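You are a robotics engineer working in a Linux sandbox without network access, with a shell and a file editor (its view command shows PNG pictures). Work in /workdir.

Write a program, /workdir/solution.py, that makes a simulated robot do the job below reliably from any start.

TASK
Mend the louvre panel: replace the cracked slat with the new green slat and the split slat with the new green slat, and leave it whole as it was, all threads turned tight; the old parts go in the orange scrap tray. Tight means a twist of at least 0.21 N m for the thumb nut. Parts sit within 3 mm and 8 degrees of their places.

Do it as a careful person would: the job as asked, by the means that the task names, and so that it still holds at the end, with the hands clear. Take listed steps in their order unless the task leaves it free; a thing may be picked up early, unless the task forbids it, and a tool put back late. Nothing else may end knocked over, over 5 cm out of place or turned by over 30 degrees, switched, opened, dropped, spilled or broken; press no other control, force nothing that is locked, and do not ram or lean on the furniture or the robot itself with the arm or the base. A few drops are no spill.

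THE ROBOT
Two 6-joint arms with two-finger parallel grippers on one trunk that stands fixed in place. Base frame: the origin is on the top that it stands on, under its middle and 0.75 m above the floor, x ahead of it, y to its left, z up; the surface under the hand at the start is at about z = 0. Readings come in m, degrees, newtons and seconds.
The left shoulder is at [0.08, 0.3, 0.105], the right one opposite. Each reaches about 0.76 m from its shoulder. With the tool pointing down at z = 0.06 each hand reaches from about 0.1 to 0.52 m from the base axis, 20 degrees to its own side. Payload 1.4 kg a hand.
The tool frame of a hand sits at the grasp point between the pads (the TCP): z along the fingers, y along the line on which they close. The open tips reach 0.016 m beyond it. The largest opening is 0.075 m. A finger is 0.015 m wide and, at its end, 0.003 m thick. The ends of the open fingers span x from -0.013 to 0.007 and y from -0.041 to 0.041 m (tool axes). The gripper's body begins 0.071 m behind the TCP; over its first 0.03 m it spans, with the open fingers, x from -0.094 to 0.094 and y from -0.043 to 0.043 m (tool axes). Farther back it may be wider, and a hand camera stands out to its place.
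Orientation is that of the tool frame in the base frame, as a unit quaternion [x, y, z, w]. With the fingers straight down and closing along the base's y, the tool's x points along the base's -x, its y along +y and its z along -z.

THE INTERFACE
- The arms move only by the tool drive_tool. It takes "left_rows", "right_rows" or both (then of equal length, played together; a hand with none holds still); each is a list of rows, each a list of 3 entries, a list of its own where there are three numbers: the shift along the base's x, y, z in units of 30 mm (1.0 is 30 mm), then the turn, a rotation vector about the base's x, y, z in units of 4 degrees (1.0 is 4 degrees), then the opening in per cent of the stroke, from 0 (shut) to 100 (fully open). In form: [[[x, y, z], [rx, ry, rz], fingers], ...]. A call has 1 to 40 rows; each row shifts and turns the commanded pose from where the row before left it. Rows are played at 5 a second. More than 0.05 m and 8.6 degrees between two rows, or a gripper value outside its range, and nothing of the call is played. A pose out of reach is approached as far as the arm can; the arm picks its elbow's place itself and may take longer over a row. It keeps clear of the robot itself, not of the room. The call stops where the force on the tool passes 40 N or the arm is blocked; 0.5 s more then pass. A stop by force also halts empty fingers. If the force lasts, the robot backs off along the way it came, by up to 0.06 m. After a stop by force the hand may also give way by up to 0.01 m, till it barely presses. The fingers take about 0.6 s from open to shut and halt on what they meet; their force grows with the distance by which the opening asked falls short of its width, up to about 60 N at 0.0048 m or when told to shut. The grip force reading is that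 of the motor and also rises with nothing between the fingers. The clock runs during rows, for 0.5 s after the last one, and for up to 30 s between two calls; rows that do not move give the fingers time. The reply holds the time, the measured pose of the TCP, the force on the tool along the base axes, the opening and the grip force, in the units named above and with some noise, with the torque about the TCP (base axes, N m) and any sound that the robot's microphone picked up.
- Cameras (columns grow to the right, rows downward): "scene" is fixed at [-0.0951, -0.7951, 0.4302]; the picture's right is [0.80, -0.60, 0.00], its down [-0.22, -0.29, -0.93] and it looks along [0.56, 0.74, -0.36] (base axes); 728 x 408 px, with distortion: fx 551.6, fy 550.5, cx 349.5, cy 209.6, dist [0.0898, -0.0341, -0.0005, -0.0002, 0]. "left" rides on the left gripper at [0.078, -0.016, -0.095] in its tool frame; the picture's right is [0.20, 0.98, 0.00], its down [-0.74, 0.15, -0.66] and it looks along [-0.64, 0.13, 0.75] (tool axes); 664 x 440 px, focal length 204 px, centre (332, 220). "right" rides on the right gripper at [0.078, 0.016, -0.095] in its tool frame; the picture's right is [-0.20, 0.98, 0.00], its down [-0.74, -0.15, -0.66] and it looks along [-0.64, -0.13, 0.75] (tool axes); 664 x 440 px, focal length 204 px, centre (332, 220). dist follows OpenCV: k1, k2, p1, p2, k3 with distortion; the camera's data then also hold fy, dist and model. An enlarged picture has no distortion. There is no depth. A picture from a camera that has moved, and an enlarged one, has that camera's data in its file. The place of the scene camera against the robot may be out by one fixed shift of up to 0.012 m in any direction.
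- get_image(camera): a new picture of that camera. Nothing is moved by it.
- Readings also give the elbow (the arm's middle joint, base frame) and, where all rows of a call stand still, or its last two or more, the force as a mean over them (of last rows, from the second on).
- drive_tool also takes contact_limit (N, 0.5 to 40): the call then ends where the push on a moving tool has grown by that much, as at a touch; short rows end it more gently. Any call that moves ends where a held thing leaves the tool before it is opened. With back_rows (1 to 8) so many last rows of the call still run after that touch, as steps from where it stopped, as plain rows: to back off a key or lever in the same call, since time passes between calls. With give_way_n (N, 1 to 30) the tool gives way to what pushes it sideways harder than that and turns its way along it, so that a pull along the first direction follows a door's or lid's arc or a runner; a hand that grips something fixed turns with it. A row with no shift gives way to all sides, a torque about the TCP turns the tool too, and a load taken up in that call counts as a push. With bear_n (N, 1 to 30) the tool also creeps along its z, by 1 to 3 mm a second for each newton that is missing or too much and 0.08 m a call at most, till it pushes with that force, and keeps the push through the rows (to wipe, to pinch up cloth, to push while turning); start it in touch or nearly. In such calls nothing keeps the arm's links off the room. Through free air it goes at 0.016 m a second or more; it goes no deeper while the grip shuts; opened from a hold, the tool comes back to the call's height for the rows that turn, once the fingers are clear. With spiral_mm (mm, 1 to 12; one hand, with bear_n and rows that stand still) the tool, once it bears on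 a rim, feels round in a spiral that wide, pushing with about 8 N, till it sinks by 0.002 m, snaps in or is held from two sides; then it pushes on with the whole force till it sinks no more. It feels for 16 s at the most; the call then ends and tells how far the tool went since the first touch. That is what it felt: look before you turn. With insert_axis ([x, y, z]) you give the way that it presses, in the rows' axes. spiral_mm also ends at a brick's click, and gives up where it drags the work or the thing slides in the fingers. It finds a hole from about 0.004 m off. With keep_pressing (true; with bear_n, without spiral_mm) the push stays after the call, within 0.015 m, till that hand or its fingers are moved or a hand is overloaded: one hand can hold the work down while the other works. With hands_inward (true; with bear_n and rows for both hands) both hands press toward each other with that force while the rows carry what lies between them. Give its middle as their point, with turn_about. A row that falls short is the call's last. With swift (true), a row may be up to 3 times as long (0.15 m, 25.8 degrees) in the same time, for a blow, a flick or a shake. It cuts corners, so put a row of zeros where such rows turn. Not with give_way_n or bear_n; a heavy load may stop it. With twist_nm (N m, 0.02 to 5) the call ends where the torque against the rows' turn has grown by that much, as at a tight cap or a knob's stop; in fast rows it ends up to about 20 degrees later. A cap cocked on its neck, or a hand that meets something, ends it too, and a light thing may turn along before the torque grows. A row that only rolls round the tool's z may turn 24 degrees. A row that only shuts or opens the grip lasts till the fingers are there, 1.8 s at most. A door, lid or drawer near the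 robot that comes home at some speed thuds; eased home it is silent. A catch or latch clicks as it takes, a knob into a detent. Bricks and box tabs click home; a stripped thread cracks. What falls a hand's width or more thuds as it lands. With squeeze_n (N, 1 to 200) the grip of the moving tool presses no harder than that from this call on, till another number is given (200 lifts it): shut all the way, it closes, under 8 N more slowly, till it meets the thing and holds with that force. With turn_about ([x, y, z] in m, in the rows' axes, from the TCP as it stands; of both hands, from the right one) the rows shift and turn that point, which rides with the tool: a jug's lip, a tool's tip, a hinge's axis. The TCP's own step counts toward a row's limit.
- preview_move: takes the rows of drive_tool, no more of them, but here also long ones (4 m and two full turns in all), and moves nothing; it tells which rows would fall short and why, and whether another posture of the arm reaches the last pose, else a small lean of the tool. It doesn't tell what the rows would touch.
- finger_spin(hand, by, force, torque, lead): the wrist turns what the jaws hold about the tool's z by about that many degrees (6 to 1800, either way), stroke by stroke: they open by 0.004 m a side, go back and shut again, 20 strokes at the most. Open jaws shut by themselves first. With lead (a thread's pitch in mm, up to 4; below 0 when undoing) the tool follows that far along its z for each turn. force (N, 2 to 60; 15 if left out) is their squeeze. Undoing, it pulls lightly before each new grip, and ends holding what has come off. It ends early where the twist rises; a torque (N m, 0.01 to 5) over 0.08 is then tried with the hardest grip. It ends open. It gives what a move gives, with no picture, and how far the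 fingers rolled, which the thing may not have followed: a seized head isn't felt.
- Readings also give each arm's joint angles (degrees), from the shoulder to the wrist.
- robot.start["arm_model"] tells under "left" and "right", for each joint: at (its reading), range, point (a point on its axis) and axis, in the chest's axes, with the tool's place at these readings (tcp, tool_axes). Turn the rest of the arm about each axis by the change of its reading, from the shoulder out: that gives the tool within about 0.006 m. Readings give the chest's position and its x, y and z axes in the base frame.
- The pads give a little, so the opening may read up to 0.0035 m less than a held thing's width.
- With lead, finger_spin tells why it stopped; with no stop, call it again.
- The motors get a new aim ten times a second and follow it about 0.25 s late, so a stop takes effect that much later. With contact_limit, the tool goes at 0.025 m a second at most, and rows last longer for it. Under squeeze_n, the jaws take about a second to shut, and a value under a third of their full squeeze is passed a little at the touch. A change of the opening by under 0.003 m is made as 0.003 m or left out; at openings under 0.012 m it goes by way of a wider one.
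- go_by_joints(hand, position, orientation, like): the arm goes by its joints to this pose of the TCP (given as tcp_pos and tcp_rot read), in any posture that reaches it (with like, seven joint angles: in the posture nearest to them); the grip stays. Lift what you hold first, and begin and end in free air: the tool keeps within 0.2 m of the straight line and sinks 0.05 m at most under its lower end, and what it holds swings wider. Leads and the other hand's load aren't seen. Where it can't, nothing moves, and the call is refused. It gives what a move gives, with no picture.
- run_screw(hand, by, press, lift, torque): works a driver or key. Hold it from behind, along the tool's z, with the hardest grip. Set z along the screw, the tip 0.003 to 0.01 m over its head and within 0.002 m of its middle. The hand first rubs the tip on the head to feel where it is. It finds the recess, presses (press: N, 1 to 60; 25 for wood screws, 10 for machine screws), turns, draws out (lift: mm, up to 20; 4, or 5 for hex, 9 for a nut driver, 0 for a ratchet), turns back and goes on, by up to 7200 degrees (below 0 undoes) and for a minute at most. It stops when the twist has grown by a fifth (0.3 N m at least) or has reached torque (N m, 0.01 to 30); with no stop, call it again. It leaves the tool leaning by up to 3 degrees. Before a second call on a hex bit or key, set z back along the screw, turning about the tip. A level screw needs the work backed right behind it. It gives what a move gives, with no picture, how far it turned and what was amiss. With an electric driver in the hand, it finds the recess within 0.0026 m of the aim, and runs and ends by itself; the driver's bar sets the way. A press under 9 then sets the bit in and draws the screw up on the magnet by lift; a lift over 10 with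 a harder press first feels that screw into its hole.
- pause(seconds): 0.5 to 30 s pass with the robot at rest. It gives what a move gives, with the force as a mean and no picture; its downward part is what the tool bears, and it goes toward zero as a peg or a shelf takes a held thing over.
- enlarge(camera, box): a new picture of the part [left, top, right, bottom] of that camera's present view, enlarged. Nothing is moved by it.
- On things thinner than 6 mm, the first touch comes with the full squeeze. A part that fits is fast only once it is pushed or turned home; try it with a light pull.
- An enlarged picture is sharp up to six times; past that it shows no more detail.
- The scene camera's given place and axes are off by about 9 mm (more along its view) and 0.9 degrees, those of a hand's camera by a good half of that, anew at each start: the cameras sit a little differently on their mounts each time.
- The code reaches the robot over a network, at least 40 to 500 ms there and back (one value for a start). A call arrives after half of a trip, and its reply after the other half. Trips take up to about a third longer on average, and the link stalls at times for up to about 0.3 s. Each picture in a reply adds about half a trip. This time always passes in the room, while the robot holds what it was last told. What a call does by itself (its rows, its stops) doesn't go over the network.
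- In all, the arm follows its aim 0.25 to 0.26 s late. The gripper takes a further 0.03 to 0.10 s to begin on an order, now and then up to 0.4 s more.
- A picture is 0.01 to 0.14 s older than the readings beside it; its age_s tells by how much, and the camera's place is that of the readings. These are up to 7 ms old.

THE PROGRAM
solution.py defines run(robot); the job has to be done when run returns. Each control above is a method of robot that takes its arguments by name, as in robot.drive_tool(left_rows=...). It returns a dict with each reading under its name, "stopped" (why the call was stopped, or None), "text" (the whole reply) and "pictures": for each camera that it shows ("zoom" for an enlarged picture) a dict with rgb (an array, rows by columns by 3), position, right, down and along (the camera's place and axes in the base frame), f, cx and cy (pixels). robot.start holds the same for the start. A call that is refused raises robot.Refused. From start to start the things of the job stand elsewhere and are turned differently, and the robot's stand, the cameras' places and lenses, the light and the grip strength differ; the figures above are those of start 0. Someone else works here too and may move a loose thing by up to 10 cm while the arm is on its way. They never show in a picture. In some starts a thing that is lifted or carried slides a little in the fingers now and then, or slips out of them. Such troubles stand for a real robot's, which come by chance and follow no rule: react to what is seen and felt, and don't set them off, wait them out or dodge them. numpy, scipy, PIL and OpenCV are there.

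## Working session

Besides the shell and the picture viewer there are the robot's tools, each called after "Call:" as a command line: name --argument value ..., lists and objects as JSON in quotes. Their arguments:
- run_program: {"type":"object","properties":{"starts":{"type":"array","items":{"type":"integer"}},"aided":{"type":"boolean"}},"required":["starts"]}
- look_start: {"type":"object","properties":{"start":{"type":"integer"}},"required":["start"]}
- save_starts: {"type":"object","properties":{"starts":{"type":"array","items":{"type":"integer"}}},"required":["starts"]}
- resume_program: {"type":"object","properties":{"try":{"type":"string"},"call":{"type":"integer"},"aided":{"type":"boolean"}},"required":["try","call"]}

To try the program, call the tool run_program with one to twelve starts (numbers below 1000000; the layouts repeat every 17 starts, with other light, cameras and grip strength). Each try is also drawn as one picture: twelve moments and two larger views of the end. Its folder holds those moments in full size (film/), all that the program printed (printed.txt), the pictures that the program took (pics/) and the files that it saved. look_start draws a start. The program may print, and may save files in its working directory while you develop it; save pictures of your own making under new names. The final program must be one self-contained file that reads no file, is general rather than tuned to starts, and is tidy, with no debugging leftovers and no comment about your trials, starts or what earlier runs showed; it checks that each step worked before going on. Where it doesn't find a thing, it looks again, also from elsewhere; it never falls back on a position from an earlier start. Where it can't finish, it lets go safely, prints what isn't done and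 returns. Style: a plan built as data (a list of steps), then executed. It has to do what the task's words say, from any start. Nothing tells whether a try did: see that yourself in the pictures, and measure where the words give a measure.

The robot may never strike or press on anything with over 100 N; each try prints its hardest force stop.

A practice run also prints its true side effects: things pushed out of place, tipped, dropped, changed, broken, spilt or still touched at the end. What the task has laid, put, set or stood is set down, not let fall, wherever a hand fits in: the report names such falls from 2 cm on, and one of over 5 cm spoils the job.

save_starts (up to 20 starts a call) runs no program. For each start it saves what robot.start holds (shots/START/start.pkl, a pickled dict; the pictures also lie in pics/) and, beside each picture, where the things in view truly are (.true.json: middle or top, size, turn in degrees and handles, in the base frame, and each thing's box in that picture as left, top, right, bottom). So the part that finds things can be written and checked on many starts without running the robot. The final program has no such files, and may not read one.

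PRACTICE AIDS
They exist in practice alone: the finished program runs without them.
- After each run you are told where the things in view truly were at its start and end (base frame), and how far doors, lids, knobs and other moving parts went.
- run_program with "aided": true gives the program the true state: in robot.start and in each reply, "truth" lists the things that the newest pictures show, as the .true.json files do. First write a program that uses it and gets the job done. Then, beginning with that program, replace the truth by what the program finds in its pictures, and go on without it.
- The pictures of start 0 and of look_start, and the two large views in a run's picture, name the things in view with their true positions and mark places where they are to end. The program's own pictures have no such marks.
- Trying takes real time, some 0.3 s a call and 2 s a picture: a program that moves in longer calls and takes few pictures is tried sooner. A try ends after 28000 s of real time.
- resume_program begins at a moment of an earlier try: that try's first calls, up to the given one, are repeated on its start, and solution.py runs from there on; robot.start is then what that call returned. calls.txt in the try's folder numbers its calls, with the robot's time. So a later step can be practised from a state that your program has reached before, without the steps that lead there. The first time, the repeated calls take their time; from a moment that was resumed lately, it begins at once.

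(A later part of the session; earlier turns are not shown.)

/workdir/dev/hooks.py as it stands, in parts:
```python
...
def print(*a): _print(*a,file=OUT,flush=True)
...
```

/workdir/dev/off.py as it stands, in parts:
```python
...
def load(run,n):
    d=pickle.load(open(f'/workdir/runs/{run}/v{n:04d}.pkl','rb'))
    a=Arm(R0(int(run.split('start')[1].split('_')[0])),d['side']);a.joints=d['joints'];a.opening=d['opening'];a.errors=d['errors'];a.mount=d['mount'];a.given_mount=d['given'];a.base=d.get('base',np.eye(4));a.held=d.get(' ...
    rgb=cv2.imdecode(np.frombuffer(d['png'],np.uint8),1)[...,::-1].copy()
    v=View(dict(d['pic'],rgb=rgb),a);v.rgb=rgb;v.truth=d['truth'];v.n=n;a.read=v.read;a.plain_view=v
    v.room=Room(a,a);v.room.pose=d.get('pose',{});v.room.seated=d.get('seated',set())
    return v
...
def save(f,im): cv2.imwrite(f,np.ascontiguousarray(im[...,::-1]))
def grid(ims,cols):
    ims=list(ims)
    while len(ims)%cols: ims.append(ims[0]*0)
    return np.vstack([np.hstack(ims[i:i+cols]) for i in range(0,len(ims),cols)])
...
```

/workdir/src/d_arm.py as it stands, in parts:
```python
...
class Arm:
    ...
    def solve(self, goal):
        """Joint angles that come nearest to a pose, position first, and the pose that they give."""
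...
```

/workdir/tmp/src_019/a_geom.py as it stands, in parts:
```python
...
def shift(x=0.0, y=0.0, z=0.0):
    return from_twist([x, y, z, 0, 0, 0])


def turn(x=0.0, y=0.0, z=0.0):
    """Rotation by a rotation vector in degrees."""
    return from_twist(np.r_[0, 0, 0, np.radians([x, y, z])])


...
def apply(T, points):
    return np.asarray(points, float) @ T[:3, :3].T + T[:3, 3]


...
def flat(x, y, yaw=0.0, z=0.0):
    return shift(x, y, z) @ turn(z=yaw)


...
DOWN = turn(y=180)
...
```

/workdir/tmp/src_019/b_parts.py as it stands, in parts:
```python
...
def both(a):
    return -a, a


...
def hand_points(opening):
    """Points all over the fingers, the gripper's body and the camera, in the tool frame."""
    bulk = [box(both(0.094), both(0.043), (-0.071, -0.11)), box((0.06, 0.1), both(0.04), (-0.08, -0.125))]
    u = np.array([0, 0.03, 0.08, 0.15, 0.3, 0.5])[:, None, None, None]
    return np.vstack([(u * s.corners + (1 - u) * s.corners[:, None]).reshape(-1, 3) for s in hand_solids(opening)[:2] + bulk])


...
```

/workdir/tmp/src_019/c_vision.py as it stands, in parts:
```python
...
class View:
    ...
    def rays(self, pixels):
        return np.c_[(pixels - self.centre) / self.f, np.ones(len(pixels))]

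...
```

View /workdir/tmp/a.png

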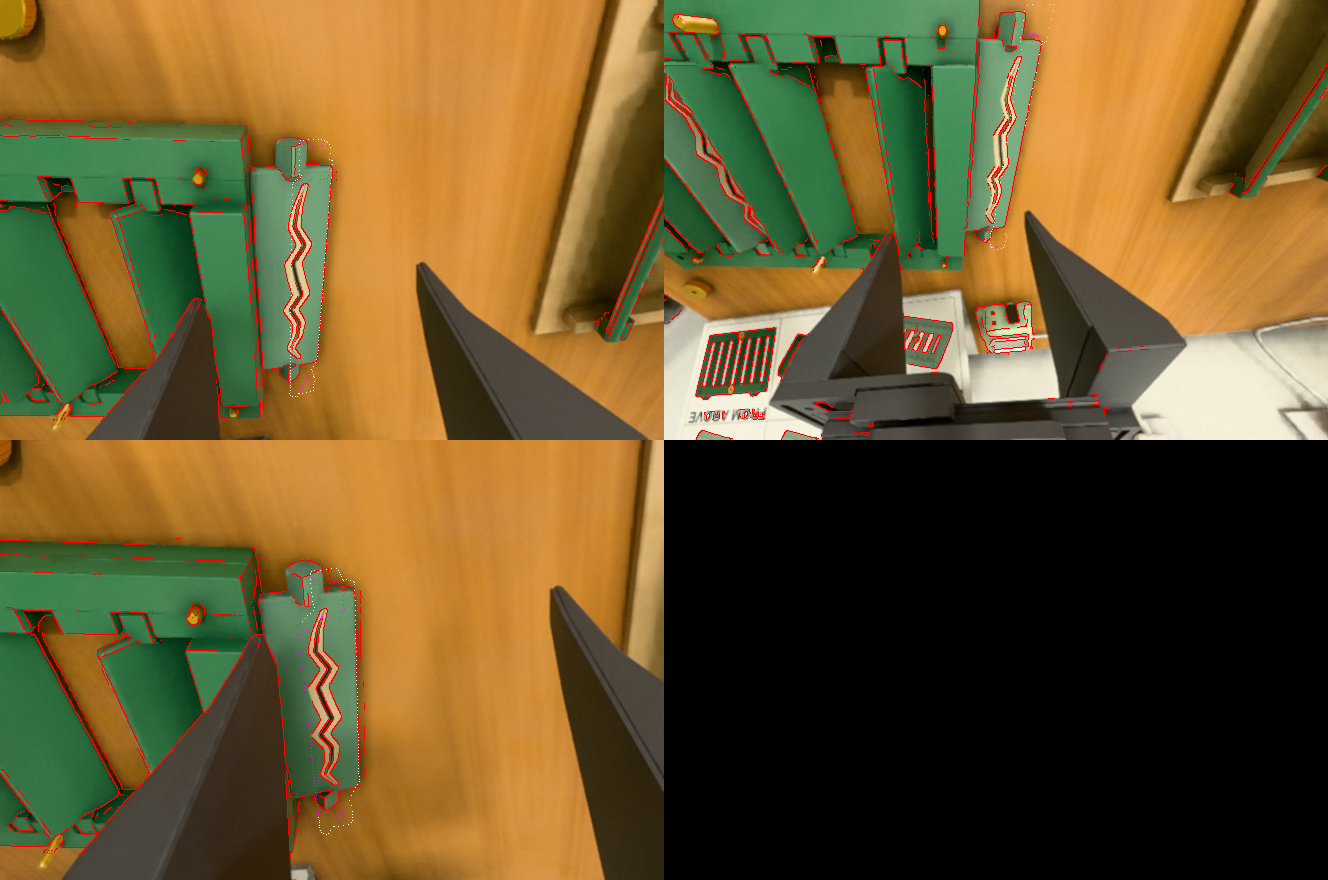

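```bash
cd /workdir && for s in 2 46; do echo "#### $s"; grep "TROUBLE\|DROPPED\|=== step\|^> pick_up\|DEV gripped\|located\|DEV set\|  grip (" runs/019_start$s/out.txt | sed -n '/step 8 /,/step 12 /p' | uniq | cut -c1-170 | awk '/  grip \(/{g=$0; next} /DEV gripped/{print g} {print}' | head -70; done
```

```text
#### 2
=== step 8 lay the first damaged slat in the tray: call 471, clock 697, real 1080

DEV gripped [-0.2 0.1 0.1 | 0.08 0.01 0.00] 0.0049
DEV set down [1.4 1.7 7.1 | 0.65 -0.58 0.25] [1.1 0.  2.4] [ 0.   -0.15 -0.02]
> pick_up left ('slat', 4) #502
  grip ('[0.0 7.3 6.1 | -50.00 -0.00 0.00]', 0.06, 0) part [311.7 53.9 5.5 | 61.18 -1.87 -1.13]
DEV gripped [-0.6 -0.2 -0.5 | 0.06 -0.16 0.00] 0.0429
DROPPED ('slat', 4) [285.9 191.8 134.3 | 49.91 -0.49 0.39] in frame [-39.1 367.7 136.7 | 50.18 -1.72 -2.25] #529
TROUBLE a slat slipped out of the fingers #530
  located ('slat', 4) [288.7 180.6 28.4 | 32.69 12.63 13.29] in frame [-36.8 357.0 30.7 | 33.25 11.77 10.60] []
> pick_up left ('slat', 4) #540
  grip ('[0.0 7.3 6.1 | -50.00 -0.00 0.00]', 0.06, 0) part [288.7 180.6 28.4 | 32.69 12.63 13.29]
DEV gripped [-0.1 0.3 -0.4 | 0.15 -0.30 0.02] 0.049
TROUBLE the fingers did not get hold of a slat #556
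> pick_up left ('slat', 4) #558
  grip ('[0.0 7.3 6.1 | -50.00 -0.00 0.00]', 0.06, 0) part [287.8 181.8 25.8 | 32.24 11.45 13.67]
DEV gripped [-0.1 -0.2 10.3 | 0.04 -0.02 -0.01] 0.0049
TROUBLE the fingers did not get hold of a slat #577
> pick_up left ('slat', 4) #579
  located ('slat', 4) [302.1 147.3 22.8 | 50.02 13.21 15.31] in frame [-25.1 323.0 25.0 | 50.57 11.92 12.73] []
> pick_up left ('slat', 4) #595
  grip ('[0.0 7.3 6.1 | -50.00 -0.00 0.00]', 0.06, 0) part [302.1 147.3 22.8 | 50.02 13.21 15.31]
DEV gripped [0.0 -0.1 0.5 | -0.06 0.28 0.14] 0.0429
DEV set down [1.8 0.6 2.8 | -0.08 -0.51 -0.37] [0.1 1.  1.9] [-0.01 -0.16  0.05]
=== step 9 put in the first new slat: call 625, clock 901, real 1333
> pick_up right ('slat', 'new 0') #625
  located ('slat', 'new 0') [338.5 114.1 7.0 | 65.66 6.33 7.90] in frame [9.7 288.1 9.1 | 66.06 4.68 5.43] []
> pick_up left ('slat', 'new 0') #649
  grip ('[48.0 10.0 8.4 | -50.00 -0.00 0.00]', 0.06, 0) part [338.5 114.1 7.0 | 65.66 6.33 7.90]
DEV gripped [0.9 0.3 5.5 | -0.29 0.44 0.07] 0.0
TROUBLE the fingers did not get hold of a slat #669
> pick_up left ('slat', 'new 0') #675
  grip ('[48.0 10.0 8.4 | -50.00 -0.00 0.00]', 0.06, 0) part [341.4 97.1 3.9 | 39.11 3.59 8.03]
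DEV gripped [0.0 0.4 5.8 | -0.11 0.24 -0.03] 0.0
TROUBLE the fingers did not get hold of a slat #696
> pick_up left ('slat', 'new 0') #702
  grip ('[48.0 7.3 6.1 | -50.00 -0.00 0.00]', 0.052, 0) part [338.2 114.0 5.7 | 52.84 6.98 12.18]
DEV gripped [1.0 0.5 8.4 | -0.33 0.46 -0.05] 0.0
TROUBLE the fingers did not get hold of a slat #722
> pick_up left ('slat', 'new 0') #728
  grip ('[48.0 10.0 8.4 | -50.00 -0.00 0.00]', 0.06, 0) part [342.1 89.6 4.4 | 40.65 4.90 11.15]
DEV gripped [0.9 0.1 -2.0 | -0.11 0.28 0.23] 0.0433
> pick_up right ('slat', 'new 0') #759
  grip ('[-15.0 -12.7 15.1 | 40.00 -0.00 -0.00]', 0.016, 0) part [313.8 19.9 73.5 | -15.84 -0.67 2.99]
DEV gripped [0.1 -0.2 -0.5 | -0.15 0.21 0.27] 0.0049
=== step 10 lay the second damaged slat in the tray: call 816, clock 1176, real 1626
  grip ('[-15.0 -12.7 15.1 | 40.00 -0.00 -0.00]', 0.016, 0) part [313.8 19.9 73.5 | -15.84 -0.67 2.99]
DEV gripped [0.1 0.9 0.1 | 0.02 0.18 0.27] 0.0049
DEV set down [0.1 1.8 2.7 | 0.78 -0.18 0.24] [0.9 0.  3.9] [ 0.    0.03 -0.02]
> pick_up left ('slat', 1) #846
  grip ('[0.0 7.3 6.1 | -50.00 -0.00 0.00]', 0.06, 0) part [312.7 52.3 5.9 | 34.16 -0.88 -0.99]
DEV gripped [-0.0 0.1 -1.0 | -0.03 -0.04 0.05] 0.0429
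DEV set down [-0.3 0.2 -0.5 | 0.08 -0.03 0.03] [0.1 0.6 2.5] [ 0.03  0.15 -0.01]
=== step 11 put in the second new slat: call 891, clock 1276, real 1720
> pick_up right ('slat', 'new 1') #891
  located ('slat', 'new 1') [319.9 203.6 28.0 | -88.26 -11.10 12.76] in frame [-2.3 379.3 33.0 | -87.97 -9.40 9.96] []
> pick_up right ('slat', 'new 1') #912
  grip ('[0.0 10.0 8.4 | -50.00 -0.00 0.00]', 0.052, 1) part [319.9 203.6 28.0 | -88.26 -11.10 12.76]
DEV gripped [-0.3 -1.1 -0.2 | -0.06 -0.02 0.14] 0.0429
DEV set down [0.2 -0.1 2.3 | 0.10 0.12 -0.07] [-0.8 -0.2  3.5] [-0.01 -0.01  0.01]
  located ('slat', 'new 1') [315.6 40.0 11.2 | 46.72 1.50 2.25] in frame [-18.2 216.8 9.0 | 46.23 0.37 -0.28] []
> pick_up left ('slat', 'new 1') #957
  grip ('[48.0 7.3 6.1 | -50.00 -0.00 0.00]', 0.06, 0) part [315.6 40.0 11.2 | 46.72 1.50 2.25]
DEV gripped [1.1 -0.2 -6.1 | 0.23 0.16 -0.06] 0.0433
> pick_up right ('slat', 'new 1') #985
  grip ('[-15.0 -12.7 15.1 | 40.00 -0.00 -0.00]', 0.016, 0) part [321.9 40.7 72.0 | -4.07 0.71 2.95]
DEV gripped [-0.8 2.2 -3.0 | -0.27 0.11 -0.22] 0.0049
=== step 12 check that all slats sit right: call 1043, clock 1480, real 1940
#### 46
=== step 8 lay the first damaged slat in the tray: call 358, clock 634, real 973

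DEV gripped [0.3 1.6 0.2 | 0.05 -0.18 0.23] 0.005
DEV set down [0.5 2.6 0.7 | 0.75 -0.26 0.19] [ 0.2 -2.3  3.3] [ 0.04 -0.03  0.02]
> pick_up left ('slat', 4) #390
  grip ('[0.0 7.3 6.1 | -50.00 -0.00 0.00]', 0.06, 0) part [319.9 36.6 6.0 | 33.41 -1.16 -4.41]
DEV gripped [0.2 0.3 -0.6 | 0.10 -0.01 -0.02] 0.0431
DEV set down [0.4 0.8 -0.6 | 0.04 -0.07 0.07] [-0.3  0.2  2.9] [ 0.03  0.14 -0.03]
=== step 9 put in the first new slat: call 433, clock 752, real 1102
> pick_up right ('slat', 'new 0') #433
  grip ('[-15.0 -12.7 15.1 | 40.00 -0.00 -0.00]', 0.016, 0) part [335.7 160.4 28.7 | -0.02 0.09 -7.10]
DEV gripped [0.3 -0.7 0.1 | 0.32 0.22 -0.13] 0.005
=== step 10 lay the second damaged slat in the tray: call 490, clock 835, real 1202
  grip ('[-15.0 -12.7 15.1 | 40.00 -0.00 -0.00]', 0.016, 0) part [335.7 160.4 28.7 | -0.02 0.09 -7.10]
DEV gripped [-1.7 0.1 -1.7 | 0.05 -0.04 -0.45] 0.005
DROPPED ('slat', 1) [329.6 -89.3 85.0 | 0.13 -0.43 -1.72] in frame [-8.1 107.9 86.4 | 0.37 -1.08 -0.21] #509
TROUBLE a slat slipped out of the fingers #510
  located ('slat', 1) [330.8 -99.9 39.4 | 18.38 3.36 2.14] in frame [-8.8 97.8 38.9 | 18.23 3.49 3.95] []
> pick_up left ('slat', 1) #524
TROUBLE a slat lies where the fingers cannot get at it #524
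  located ('slat', 1) [332.5 -101.4 37.6 | 20.34 2.93 2.08] in frame [-7.9 96.9 37.5 | 20.36 3.03 4.07] []
> pick_up left ('slat', 1) #536
  grip ('[-30.0 7.3 6.1 | -50.00 -0.00 0.00]', 0.052, 0) part [332.5 -101.4 37.6 | 20.34 2.93 2.08]
DEV gripped [0.4 5.8 12.3 | -1.24 0.27 -0.43] 0.0
TROUBLE the fingers did not get hold of a slat #552
> pick_up left ('slat', 1) #560
TROUBLE a slat lies where the fingers cannot get at it #560
  located ('slat', 1) [330.8 -103.1 37.2 | 19.29 1.95 2.64] in frame [-9.1 94.9 37.1 | 19.34 2.04 4.57] []
> pick_up left ('slat', 1) #572
  grip ('[-30.0 10.0 8.4 | -50.00 -0.00 0.00]', 0.052, 0) part [330.8 -103.1 37.2 | 19.29 1.95 2.64]
DEV gripped [2.4 6.5 6.0 | -1.27 0.36 -0.48] 0.0
TROUBLE the fingers did not get hold of a slat #591
> pick_up right ('slat', 1) #598
  grip ('[-45.0 -12.7 15.1 | 40.00 -0.00 -0.00]', 0.016, 0) part [330.5 -103.8 37.7 | 14.71 3.27 2.52]
DEV gripped [-0.8 1.0 -0.9 | -0.54 -0.17 -0.41] 0.005
DEV set down [0.5 2.0 4.3 | 0.74 -0.15 0.01] [-0.5 -1.5  4.5] [0.04 0.03 0.  ]
  located ('slat', 1) [324.3 35.4 9.5 | 34.71 -1.55 -8.06] in frame [-20.2 233.0 8.2 | 34.34 -1.11 -6.28] []
> pick_up left ('slat', 1) #637
  grip ('[0.0 7.3 6.1 | -50.00 -0.00 0.00]', 0.06, 0) part [324.3 35.4 9.5 | 34.71 -1.55 -8.06]
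DEV gripped [-0.4 -0.1 -0.4 | 0.25 -0.05 -0.22] 0.0431
DEV set down [0.0 0.6 -1.5 | -0.10 0.03 -0.09] [-0.5 -0.8  4.3] [0.12 0.29 0.02]
=== step 11 put in the second new slat: call 679, clock 1161, real 1559
> pick_up right ('slat', 'new 1') #679
  grip ('[-15.0 -12.7 15.1 | 40.00 -0.00 -0.00]', 0.016, 0) part [343.9 223.4 29.1 | 0.41 -0.06 -7.07]
DEV gripped [-0.2 0.9 0.3 | -0.18 -0.16 0.17] 0.005
=== step 12 check that all slats sit right: call 734, clock 1238, real 1643
```

```bash
cd /workdir && grep "TROUBLE\|DROPPED\|=== step\|^> pick_up\|DEV gripped\|located\|DEV set\|DEV spot\|  grip (" runs/019_start41/out.txt | sed -n '/step 15 /,$p' | uniq | sed 's/in frame.*//' | cut -c1-170 | awk '/  grip \(/{g=$0; next} /DEV gripped/{print g} {print}' | head -44
```

```text
=== step 15 put on the far nut: call 1005, clock 1298, real 1803
> pick_up right ('nut', 1) #1005
  grip ('[0.0 0.0 18.0 | 0.00 -0.00 90.00]', 0.038, 0) part [443.9 -428.8 0.0 | 0.00 0.00 -13.38]
DEV gripped [0.1 -0.3 -1.5 | 0.25 0.09 0.14] 0.0264
DROPPED ('nut', 1) [422.7 -187.6 59.3 | -0.35 -0.26 -13.42] 
TROUBLE a nut slipped out of the fingers #1032
  located ('nut', 1) [409.4 -227.2 50.4 | 124.74 -126.33 -6.14] 
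DEV spot [148.0 52.0 0.0 | 0.00 0.00 -90.00]
> pick_up right ('nut', 1) #1046
  grip ('[0.0 -3.0 -5.4 | 105.38 -105.38 36.28]', 0.038, 1) part [409.4 -227.2 50.4 | 124.74 -126.33 -6.14]
DEV gripped [-0.5 -0.3 -0.1 | 0.14 -0.00 0.41] 0.0267
DEV set down [-0.4 -0.3 11.7 | -0.08 -0.07 0.07] [ 0.2  0.2 -0.9] [0.02 0.02 0.  ]
  located ('nut', 1) [148.1 42.7 13.4 | -56.82 73.36 -59.56] 
> pick_up right ('nut', 1) #1162
  located ('nut', 1) [147.6 42.5 14.8 | -1.85 87.40 -4.12] 
> pick_up right ('nut', 1) #1200
  located ('nut', 1) [147.0 42.5 15.7 | 21.08 85.09 19.90] 
> pick_up right ('nut', 1) #1238
  located ('nut', 1) [148.2 42.5 12.9 | -55.17 74.65 -55.88] 
> pick_up right ('nut', 1) #1276
  located ('nut', 1) [148.1 43.1 15.5 | -58.04 65.72 -67.46] 
> pick_up right ('nut', 1) #1294
  located ('nut', 1) [150.6 43.1 11.5 | -44.12 67.44 -59.37] 
> pick_up right ('nut', 1) #1332
  located ('nut', 1) [146.6 43.0 18.2 | -84.70 59.83 -83.01] 
> pick_up right ('nut', 1) #1390
  located ('nut', 1) [149.2 42.5 16.1 | -48.74 65.03 -62.41] 
> pick_up right ('nut', 1) #1428
  located ('nut', 1) [149.1 42.5 12.3 | 27.59 79.05 32.16] 
TROUBLE a nut cannot be got hold of #1486
DEV spot [200.0 76.0 0.0 | -0.00 -0.00 -105.00]
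> pick_up right ('nut', 1) #1488
  located ('nut', 1) [148.4 42.5 12.4 | 22.76 85.99 24.82] 
> pick_up right ('nut', 1) #1546
  located ('nut', 1) [147.0 42.7 16.3 | -17.84 88.51 -20.02] 
> pick_up right ('nut', 1) #1584
  located ('nut', 1) [148.9 42.6 16.0 | 105.16 19.51 127.28] 
> pick_up right ('nut', 1) #1622
  located ('nut', 1) [147.0 42.8 15.6 | -15.62 86.20 -19.12] 
> pick_up right ('nut', 1) #1680
  located ('nut', 1) [147.8 43.5 18.9 | -59.81 60.00 -71.26] 
> pick_up right ('nut', 1) #1718
  located ('nut', 1) [147.7 42.5 14.5 | 4.66 88.22 3.33] 
> pick_up right ('nut', 1) #1756
```

```bash
cd /workdir && awk '/pick_up right .*#1046/,/pick_up right .*#1200/' runs/019_start41/out.txt | grep -v "^> choose" | cut -c1-230 | grep -v ' 3 \[\| 5[0-9] \[' | head -50; grep -c . runs/019_start41/out.txt; sed -n '/^#10[67][0-9] /p' runs/019_start41/log.txt | cut -c1-130 | tail -14
```

```text
> pick_up right ('nut', 1) #1046
  grip ('[0.0 -3.0 -5.4 | 105.38 -105.38 36.28]', 0.038, 1) part [409.4 -227.2 50.4 | 124.74 -126.33 -6.14]
   fit [1050, 1053] 4 [406.5 -226.1 49.4 | -177.73 1.22 4.48] moved [-2.2 -0.9 1.0 | 2.21 -2.88 0.83] 0.90
   fit [1050, 1057] 4 [406.5 -224.8 46.9 | 178.69 1.07 -0.36] moved [0.5 -0.9 2.5 | -1.30 -0.23 -0.63] 0.40
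DEV seek [1050, 1057] [('0.021 0.46', '[406.4 -225.6 48.5 | -172.23 -12.63 -0.29]'), ('0.020 0.49', '[406.6 -226.0 49.2 | -169.32 4.15 5.22]'), ('0.020 0.40', '[406.4 -225.9 49.6 | -169.80 8.43 2.18]')]
DEV gripped [-0.5 -0.3 -0.1 | 0.14 -0.00 0.41] 0.0267
> lay_down right #1066
   #1072 drive_tool right hand out of reach, approached as far as the arm can: row 1 (row 1: the arm would meet the robot's body; short by 0.003 m and 0.0 degrees)
   #1073 drive_tool right hand out of reach, approached as far as the arm can: row 1 (row 1: the arm would meet the robot's body; short by 0.003 m and 0.0 degrees)
   #1074 drive_tool right hand out of reach, approached as far as the arm can: row 1 (row 1: the arm would meet the robot's body; short by 0.003 m and 0.0 degrees)
   #1077 drive_tool right hand out of reach, approached as far as the arm can: row 1 (row 1: the arm would meet the robot's body; short by 0.003 m and 0.0 degrees)
   #1078 drive_tool right hand out of reach, approached as far as the arm can: row 1 (row 1: the arm would meet the robot's body; short by 0.003 m and 0.0 degrees)
   #1079 drive_tool right hand out of reach, approached as far as the arm can: row 1 (row 1: the arm would meet the robot's body; short by 0.003 m and 0.0 degrees)
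   #1082 drive_tool right hand out of reach, approached as far as the arm can: row 1 (row 1: the arm would meet the robot's body; short by 0.003 m and 0.0 degrees)
   #1083 drive_tool right hand out of reach, approached as far as the arm can: row 1 (row 1: the arm would meet the robot's body; short by 0.003 m and 0.0 degrees)
   #1085 drive_tool right hand out of reach, approached as far as the arm can: row 1 (row 1: the arm would meet the robot's body; short by 0.003 m and 0.0 degrees)
   #1086 drive_tool right hand out of reach, approached as far as the arm can: row 1 (row 1: the arm would meet the robot's body; short by 0.003 m and 0.0 degrees)
   #1087 drive_tool right hand out of reach, approached as far as the arm can: row 1 (row 1: the arm would meet the robot's body; short by 0.003 m and 0.0 degrees)
   #1088 drive_tool right hand out of reach, approached as far as the arm can: row 1 (row 1: the arm would meet the robot's body; short by 0.003 m and 0.0 degrees)
   #1089 drive_tool right hand out of reach, approached as far as the arm can: row 1 (row 1: the arm would meet the robot's body; short by 0.003 m and 0.0 degrees)
   #1090 drive_tool right hand out of reach, approached as far as the arm can: row 1 (row 1: the arm would meet the robot's body; short by 0.003 m and 0.0 degrees)
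   #1091 drive_tool right hand out of reach, approached as far as the arm can: row 1 (row 1: the arm would meet the robot's body; short by 0.003 m and 0.0 degrees)
   #1094 drive_tool right hand out of reach, approached as far as the arm can: row 1 (row 1: the arm would meet the robot's body; short by 0.003 m and 0.0 degrees)
   #1097 drive_tool right hand out of reach, approached as far as the arm can: row 1 (row 1: the arm would meet the robot's body; short by 0.003 m and 0.0 degrees)
   #1098 drive_tool right hand out of reach, approached as far as the arm can: row 1 (row 1: the arm would meet the robot's body; short by 0.003 m and 0.0 degrees)
   #1101 drive_tool right hand out of reach, approached as far as the arm can: row 1 (row 1: the arm would meet the robot's body; short by 0.003 m and 0.0 degrees)
   #1104 drive_tool right hand out of reach, approached as far as the arm can: row 1 (row 1: the arm would meet the robot's body; short by 0.003 m and 0.0 degrees)
   #1105 drive_tool right hand out of reach, approached as far as the arm can: row 1 (row 1: the arm would meet the robot's body; short by 0.003 m and 0.0 degrees)
   #1106 drive_tool right hand out of reach, approached as far as the arm can: row 1 (row 1: the arm would meet the robot's body; short by 0.003 m and 0.0 degrees)
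   #1107 drive_tool right hand out of reach, approached as far as the arm can: row 1 (row 1: the arm would meet the robot's body; short by 0.003 m and 0.0 degrees)
   #1108 drive_tool right hand out of reach, approached as far as the arm can: row 1 (row 1: the arm would meet the robot's body; short by 0.003 m and 0.0 degrees)
DEV set down [-0.4 -0.3 11.7 | -0.08 -0.07 0.07] [ 0.2  0.2 -0.9] [0.02 0.02 0.  ]
> look_for ('nut', 1) #1112
> locate ('nut', 1) #1112
DEV seek [1116, 1119, 1122] [('0.011 0.68', '[156.5 43.0 18.0 | -54.74 77.66 -54.27]'), ('0.010 0.02', '[158.8 43.2 19.0 | -46.03 65.73 -55.44]'), ('0.010 0.04', '[159.2 43.0 17.4 | -54.27 63.01 -66.25]')]
DEV seek [1127, 1130, 1133] [('0.011 0.09', '[158.6 43.5 19.5 | -17.86 77.35 -18.65]'), ('0.010 0.69', '[157.4 42.5 16.9 | 3.76 90.58 4.25]'), ('0.008 0.10', '[156.1 44.2 26.0 | -16.88 78.07 -13.04]')]
DEV seek [1136, 1139, 1142] [('0.000 0.00', '[198.6 -86.3 22.0 | 0.00 0.00 0.00]'), ('-0.012 0.06', '[228.4 -69.4 48.3 | 13.05 -125.07 -17.51]'), ('-0.012 0.01', '[225.2 -62.5 54.9 | -103.90 -77.04 46.08]')]
DEV seek [1147, 1150, 1153] [('0.000 0.00', '[195.6 -95.3 22.0 | 0.00 0.00 0.00]'), ('-0.006 0.23', '[200.2 -100.4 6.9 | 160.54 26.27 45.71]'), ('-0.014 0.02', '[238.9 -90.1 23.1 | -151.42 -2.70 74.03]')]
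DEV seek [1156, 1159, 1162] [('0.016 0.63', '[157.9 42.7 13.9 | -56.82 73.36 -59.56]'), ('0.016 0.65', '[157.5 42.7 14.8 | 115.26 15.59 121.19]'), ('0.016 0.69', '[157.1 42.6 16.0 | -9.66 86.67 -10.79]')]
  located ('nut', 1) [148.1 42.7 13.4 | -56.82 73.36 -59.56] in frame [-232.3 162.3 12.3 | -64.25 64.90 -49.77] []
  grip None part [148.1 42.7 13.4 | -56.82 73.36 -59.56]
> shift_fallen ('nut', 1) #1162
> pick_up right ('nut', 1) #1162
  grip ('[0.0 -11.5 13.7 | 40.58 -40.58 83.21]', 0.038, 1) part [148.1 42.7 13.4 | -56.82 73.36 -59.56]
   fit [1167, 1170] 4 [145.5 42.1 9.5 | 70.34 69.54 69.12] moved [-0.5 -4.4 -2.5 | 0.84 -0.15 0.49] 0.00
DEV seek [1167, 1170] [('0.028 0.00', '[142.0 41.4 10.4 | 67.41 70.37 65.62]'), ('0.000 0.00', '[148.1 42.7 13.9 | 69.29 69.26 69.26]')]
> look_for ('nut', 1) #1170
> locate ('nut', 1) #1170
DEV seek [1174, 1177, 1180] [('0.013 0.26', '[158.8 42.3 16.7 | 47.96 -93.98 -38.29]'), ('0.013 0.10', '[158.8 42.3 17.5 | 36.53 -99.35 -28.26]'), ('0.013 0.80', '[156.2 42.8 17.7 | 104.26 38.73 102.75]')]
DEV seek [1185, 1188, 1191] [('0.000 0.00', '[199.1 -95.3 22.0 | 0.00 0.00 0.00]'), ('-0.016 0.00', '[207.6 -103.9 10.0 | 48.75 42.97 52.93]'), ('-0.018 0.01', '[208.8 -126.0 57.4 | -30.12 -118.43 -1.43]')]
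1203
#1066 t=1383.4 right n=6 {'contact_limit': 9.0} pos [ 397.7 -226.8   70.3] F [0.1, 0.1, -0.4] T [-0.03, 0.0, -0.01] open 26.7 grip
#1067 t=1384.5 right n=3 {} pos [ 397.8 -226.5   95. ] F [0.3, 0.0, -1.0] T [0.0, 0.01, 0.0] open 26.7 grip 50 
#1068 t=1388.3 right n=16 {} pos [146.2  43.1  98.2] F [0.1, -0.6, -0.9] T [-0.02, -0.01, 0.01] open 26.7 grip 50 
#1069 t=1389.7 right n=4 {} pos [147.7  44.4  37. ] F [-0.9, -0.2, -1.0] T [0.02, 0.05, -0.03] open 26.7 grip 50 
#1070 t=1390.7 right n=2 {} pos [146.7  43.5  33.7] F [0.5, 0.4, 0.5] T [-0.03, 0.04, 0.04] open 26.7 grip 50 
#1071 t=1391.6 right n=2 {} pos [146.8  43.1  32.9] F [-0.6, 0.0, -0.1] T [0.03, 0.0, 0.0] open 26.7 grip 50 
#1072 t=1392.4 right n=2 {} pos [146.8  43.1  32.9] F [-0.3, -0.1, -0.1] T [0.0, 0.03, 0.0] open 26.7 grip 50 right hand out of re
#1073 t=1393.2 right n=2 {} pos [146.8  43.1  32.9] F [0.3, 0.3, -0.7] T [0.02, -0.02, -0.01] open 26.7 grip 50 right hand out of 
#1074 t=1394.0 right n=2 {} pos [146.8  43.1  32.9] F [-0.4, -0.4, 0.6] T [0.0, -0.02, -0.04] open 26.7 grip 50 right hand out of 
#1075 t=1394.9 right n=2 {} pos [146.8  43.1  32.9] F [-0.5, -0.3, -0.1] T [-0.01, 0.04, -0.02] open 26.7 grip 50 
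#1076 t=1395.9 right n=2 {} pos [146.8  43.1  32.9] F [-0.7, -0.4, 0.1] T [-0.01, 0.0, 0.02] open 26.7 grip 50 
#1077 t=1396.7 right n=2 {} pos [146.8  43.1  32.9] F [0.3, 0.7, 0.0] T [-0.01, 0.03, -0.01] open 26.7 grip 50 right hand out of r
#1078 t=1397.4 right n=2 {} pos [146.8  43.1  32.9] F [0.3, -0.6, 0.0] T [-0.04, 0.03, 0.01] open 26.7 grip 50 right hand out of r
#1079 t=1398.2 right n=2 {} pos [146.8  43.1  32.9] F [0.7, -0.3, -0.5] T [0.0, 0.01, 0.0] open 26.7 grip 50 right hand out of rea
```

```bash
cd /workdir && ls runs/019_start41/f11{67,70,22,16}_*; python3 - <<'E'
exec(open('/workdir/dev/off.py').read())
fs=[sorted(glob.glob(f'runs/019_start41/f{n}_*'))[-1] for n in (1167,1170,1116,1122)]
ims=[cv2.resize(cv2.imread(f)[...,::-1],(466,309)) for f in fs]+[cv2.resize(load('019_start41',n).rgb,(466,309)) for n in (1166,)]+[cv2.resize(cv2.imread('start0/pics/000_scene.png')[...,::-1],(466,309))]
save('tmp/a.png',grid(ims,3))
E
```

```text
runs/019_start41/f1116_278_seek.jpg
runs/019_start41/f1122_280_seek.jpg
runs/019_start41/f1167_302.jpg
runs/019_start41/f1167_304_seek.jpg
runs/019_start41/f1170_303.jpg
runs/019_start41/f1170_305_seek.jpg
```

View /workdir/tmp/a.png

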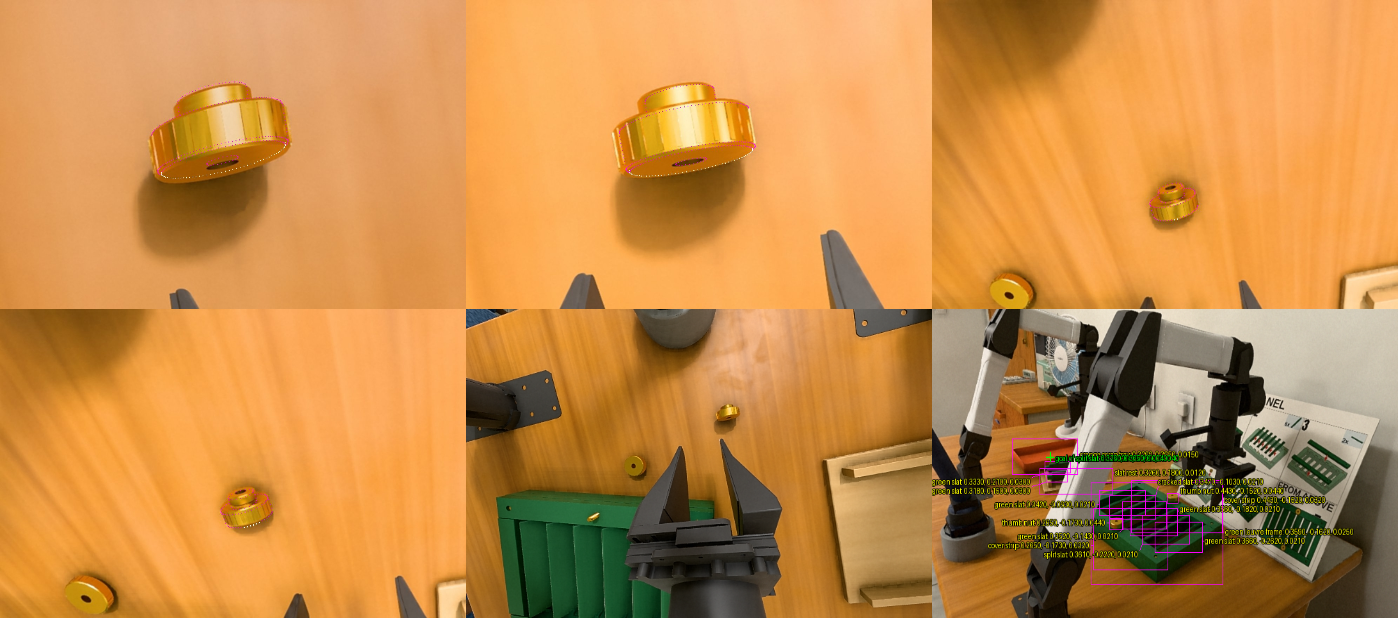

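```bash
cd /workdir && python3 - <<'E'
exec(open('/workdir/dev/off.py').read())
v=load('019_start41',1166); C=v.camera
for p in [(298,55),(250,35),(345,28),(355,5),(242,10)]:
    r=v.rays(np.array([p],float))@C[:3,:3].T; print(p,(C[:3,3]-r*C[2,3]/r[0,2]).round(3))
v=load('019_start41',1116)
spot=flat(.148,.052,-90)
for roll in both(38):
    T=spot @ shift(z=0.014) @ turn(x=roll) @ flat(0, 0, 90, 0.012) @ DOWN
    P=apply(T,hand_points(.038)); print(P.min(0),P[P[:,0].argmin()],np.degrees(v.arm.solve(T)[0]).round())
E
grep -h "robot's body\|other arm\|would meet" runs/01[679]*/out.txt | sed 's/.*(row [0-9]*: //; s/;.*//' | sort | uniq -c; grep -l "would meet" runs/01[679]*/out.txt; grep -h "DEV spot" runs/019*/out.txt | awk '{x=substr($3,2)+0; if (x<230 && $4>-60) print}'
```

```text
(298, 55) [[ 0.048 -0.01   0.   ]]
(250, 35) [[ 0.018 -0.052  0.   ]]
(345, 28) [[0.037 0.038 0.   ]]
(355, 5) [[0.02 0.05 0.  ]]
(242, 10) [[-0.005 -0.054  0.   ]]
[0.125  0.009  0.0034] [0.125  0.009  0.1373] [57. 48. 77. 79. 59. 50.]
[-0.0151  0.009   0.005 ] [-0.0151  0.012   0.0604] [ 88.  21. 104.  52. 128.  87.]
     24 the arm would meet the robot's body
runs/019_start41/out.txt
DEV spot [164.0 20.0 0.0 | 0.00 0.00 -90.00]
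DEV spot [164.0 0.0 0.0 | 0.00 0.00 -16.42]
DEV spot [160.0 -16.0 0.0 | 0.00 0.00 -16.41]
DEV spot [184.0 12.0 0.0 | 0.00 0.00 15.70]
DEV spot [180.0 60.0 0.0 | 0.00 0.00 -29.29]
DEV spot [148.0 52.0 0.0 | 0.00 0.00 -90.00]
DEV spot [200.0 76.0 0.0 | -0.00 -0.00 -105.00]
DEV spot [200.0 68.0 0.0 | -0.00 -0.00 -105.00]
DEV spot [200.0 68.0 0.0 | -0.00 -0.00 -105.00]
DEV spot [200.0 76.0 0.0 | -0.00 -0.00 -105.00]
```

```bash
cd /workdir && cat dev/run.py; ls runs/019_start7/state* runs/019_start41/state* | tr '\n' ' '; grep -c "cannot get at" runs/01[679]*/out.txt | grep -v ':0'; sed -n 1,200p dev/dry.py | head -60
```

```text
import base64,traceback
KEEP=('errors','mount','given_mount','fingers','base')
def _dump(job,k):
    st={'step':k,'job':{n:v for n,v in job.__dict__.items() if n not in('right','left','room','obstacles')},'room':{n:v for n,v in job.room.__dict__.items() if n not in('right','left')},
        'arms':{s:{n:v for n,v in getattr(job,s).__dict__.items() if n in KEEP} for s in('right','left')}}
    pickle.dump(st,open('state_%04d.pkl'%DEV['calls'],'wb'))
def _trace(cls,*names):
    for n in names:
        def w(self,*a,_f=getattr(cls,n),_n=n,**k):
            print('>',_n,*[x.side if isinstance(x,Arm) else x for x in a if isinstance(x,(Arm,str)) or isinstance(x,tuple) and isinstance(x[0],str)],'#%d'%DEV['calls'])
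            r=_f(self,*a,**k)
            if _n=='choose_grip': print('  grip',r and (fmt(r[0].tool@DOWN),r[0].gap,r[1]),'part',fmt(self.room.pose[a[1]]))
            if _n=='locate': print('  located',a[0],a[0] in self.pose and fmt(self.pose[a[0]]),'in frame',a[0] in self.pose and fmt(inv(self.pose[FRAME])@self.pose[a[0]]),truth(a[0][0])[:0])
            return r
        setattr(cls,n,w)
_trace(Job,'choose_grip','pick_up','look_for','take_out','shift_fallen','put_away','put_in','lay_down','unscrew'); _trace(Room,'locate','find')
def run(robot):
    robot=Spy(robot); job=Job(robot); first=0; t0=time.time(); DEV['job']=job
    if RESUME:
        DEV['calls']=RESUME[0]; st=pickle.loads(base64.b64decode(RESUME[1])); first=st['step']; job.__dict__.update(st['job']); job.room.__dict__.update(st['room'])
        for s in st['arms']: getattr(job,s).__dict__.update(st['arms'][s])
    for k,(name,step,*args) in list(enumerate(PLAN))[first:LAST]:
        _dump(job,k); DEV['step']=k; print('=== step %d %s: call %d, clock %.0f, real %.0f'%(k,name,DEV['calls'],DEV['clock'],time.time()-t0))
        for attempt in range(ATTEMPTS):
            try:
                if attempt: job.take_stock()
                step(job,*args); break
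            except (Failed,robot.Refused) as e:
                print('TROUBLE',e,'#%d'%DEV['calls']); _print(k,str(e)[:60],DEV['calls'])
        else:
            print('FAILED'); _print('FAILED',name); job.give_up(); return
    _dump(job,k+1); print('=== end: call %d, clock %.0f, real %.0f'%(DEV['calls'],DEV['clock'],time.time()-t0))
    print({k:fmt(v) for k,v in job.room.pose.items()})
runs/019_start41/state_0000.pkl runs/019_start41/state_0025.pkl runs/019_start41/state_0027.pkl runs/019_start41/state_0048.pkl runs/019_start41/state_0056.pkl runs/019_start41/state_0180.pkl runs/019_start41/state_0298.pkl runs/019_start41/state_0330.pkl runs/019_start41/state_0408.pkl runs/019_start41/state_0480.pkl runs/019_start41/state_0536.pkl runs/019_start41/state_0610.pkl runs/019_start41/state_0813.pkl runs/019_start41/state_0831.pkl runs/019_start41/state_0911.pkl runs/019_start41/state_1005.pkl runs/019_start7/state_0000.pkl runs/019_start7/state_0025.pkl runs/019_start7/state_0027.pkl runs/019_start7/state_0048.pkl runs/019_start7/state_0056.pkl runs/019_start7/state_0147.pkl runs/019_start7/state_0277.pkl runs/019_start7/state_0312.pkl runs/019_start7/state_0348.pkl runs/019_start46/out.txt:2
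runs/019_start7/out.txt:1
"""dry run of solution.py against a fake robot (catches plain programming errors only)"""
import os,sys,pickle,numpy as np
from scipy.spatial.transform import Rotation as Ro
os.makedirs('/workdir/tmp/dry',exist_ok=True); os.chdir('/workdir/tmp/dry')
G={'__name__':'sol'}; exec(compile(open('/workdir/solution.py').read(),'/workdir/solution.py','exec'),G)
class Fake:
    class Refused(Exception): pass
    def __init__(s):
        s.start=pickle.load(open('/workdir/shots/0/start.pkl','rb')); s.arms={k:G['Arm'](s,k) for k in('left','right')}; s.t=0; s.n=0
    def reply(s,stopped=None):
        r={'text':'','stopped':stopped,'clock':s.t,'pictures':{}}
        for k,a in s.arms.items():
            r[k+'_tcp_pos']=list(a.read[:3,3]); r[k+'_tcp_rot']=list(Ro.from_matrix(a.read[:3,:3]).as_quat())
            r[k+'_joint angles']=list(np.degrees(np.insert(a.joints,2,0))); r[k+'_opening']=a.opening; r[k+'_ft_force']=[0,0,0]; r[k+'_torque']=[0,0,.4 if s.tight else 0]; r[k+'_grasp_force']=0
        return r
    tight=False
    def drive_tool(s,left_rows=None,right_rows=None,**o):
        for k,rows in(('left',left_rows),('right',right_rows)):
            if not rows: continue
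            a=s.arms[k]; assert 1<=len(rows)<=40,len(rows)
            for p,r,f in rows:
                m=3 if o.get('swift') else 1
                assert np.linalg.norm(p)*.03<=.05*m and (np.linalg.norm(r)*4<=8.6*m) and 0<=f<=100,(p,r,f)
                T=a.read.copy(); T[:3,3]+=np.array(p)*.03; T[:3,:3]=Ro.from_rotvec(np.radians(4)*np.array(r)).as_matrix()@T[:3,:3]
                a.joints,got=a.solve(T); a.read=T if G['distance'](T,got)<.001 else got; s.t+=.2
                if f>0: a.opening=f*.075/100; a.pre=a.opening; s.tight=False
                else: a.opening={1:0,22:.009,16:.005,60:.042,52:.042}.get(round(a.pre*1000),.0275)
        s.t+=.7
        if 'twist_nm' in o: s.tight=True; return s.reply('twist')
        return s.reply()
    def pic(s,k):
        a=s.arms[k]; C=a.read@a.mount; p=dict(s.start['pictures'][k]); p.update(position=C[:3,3],right=C[:3,0],down=C[:3,1],along=C[:3,2]); return p
    def get_image(s,camera): r=s.reply(); r['pictures']={camera:s.pic(camera)}; return r
    def enlarge(s,camera,box): r=s.reply(); r['pictures']={'zoom':s.pic(camera)}; return r
    def pause(s,seconds): return s.reply()
    def finger_spin(s,**k): s.tight=True; return s.reply('twist')
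flat=G['flat']; real_fit=G['fit']; real_c=G['Room'].candidates
def fit(views,solids,guess,*a,**k):
    if np.random.rand()<.1: real_fit(views,solids,guess,*a,**k)
    return guess,.9
G['fit']=fit
def cand(self,view,thing,look,around,reach,count=4):
    real_c(self,view,thing,look,around,reach,count)
    P={('frame',0):flat(.354,-.163,7),('tray',0):flat(.326,.365,-2),('slat','new 0'):flat(.318,.15,-14,.03),('slat','new 1'):flat(.333,.21,-14,.03)}
    return [(.9,P.get(thing,self.pose.get(thing)))]
G['Room'].candidates=cand
def find_tray(self):
    try: real_t(self)
    except G['Failed']: pass
    self.pose['tray',0]=flat(.326,.365,-2)
real_t=G['Room'].find_tray; G['Room'].find_tray=find_tray
real_m=G['Arm'].calibrate_mount
G['Arm'].calibrate_mount=lambda s:(s.look(),True)[1]
G['is_bare0']=G['is_bare']; G['is_bare']=lambda c:G['is_bare0'](c)|True
fd=G['Job'].find_damage
def find_damage(job):
    try: fd(job)
    except G['Failed']: pass
    job.damaged=[('slat',4),('slat',1)]
G['PLAN'][:]=[(n,find_damage if f is fd else f,*a) for n,f,*a in G['PLAN']]
```

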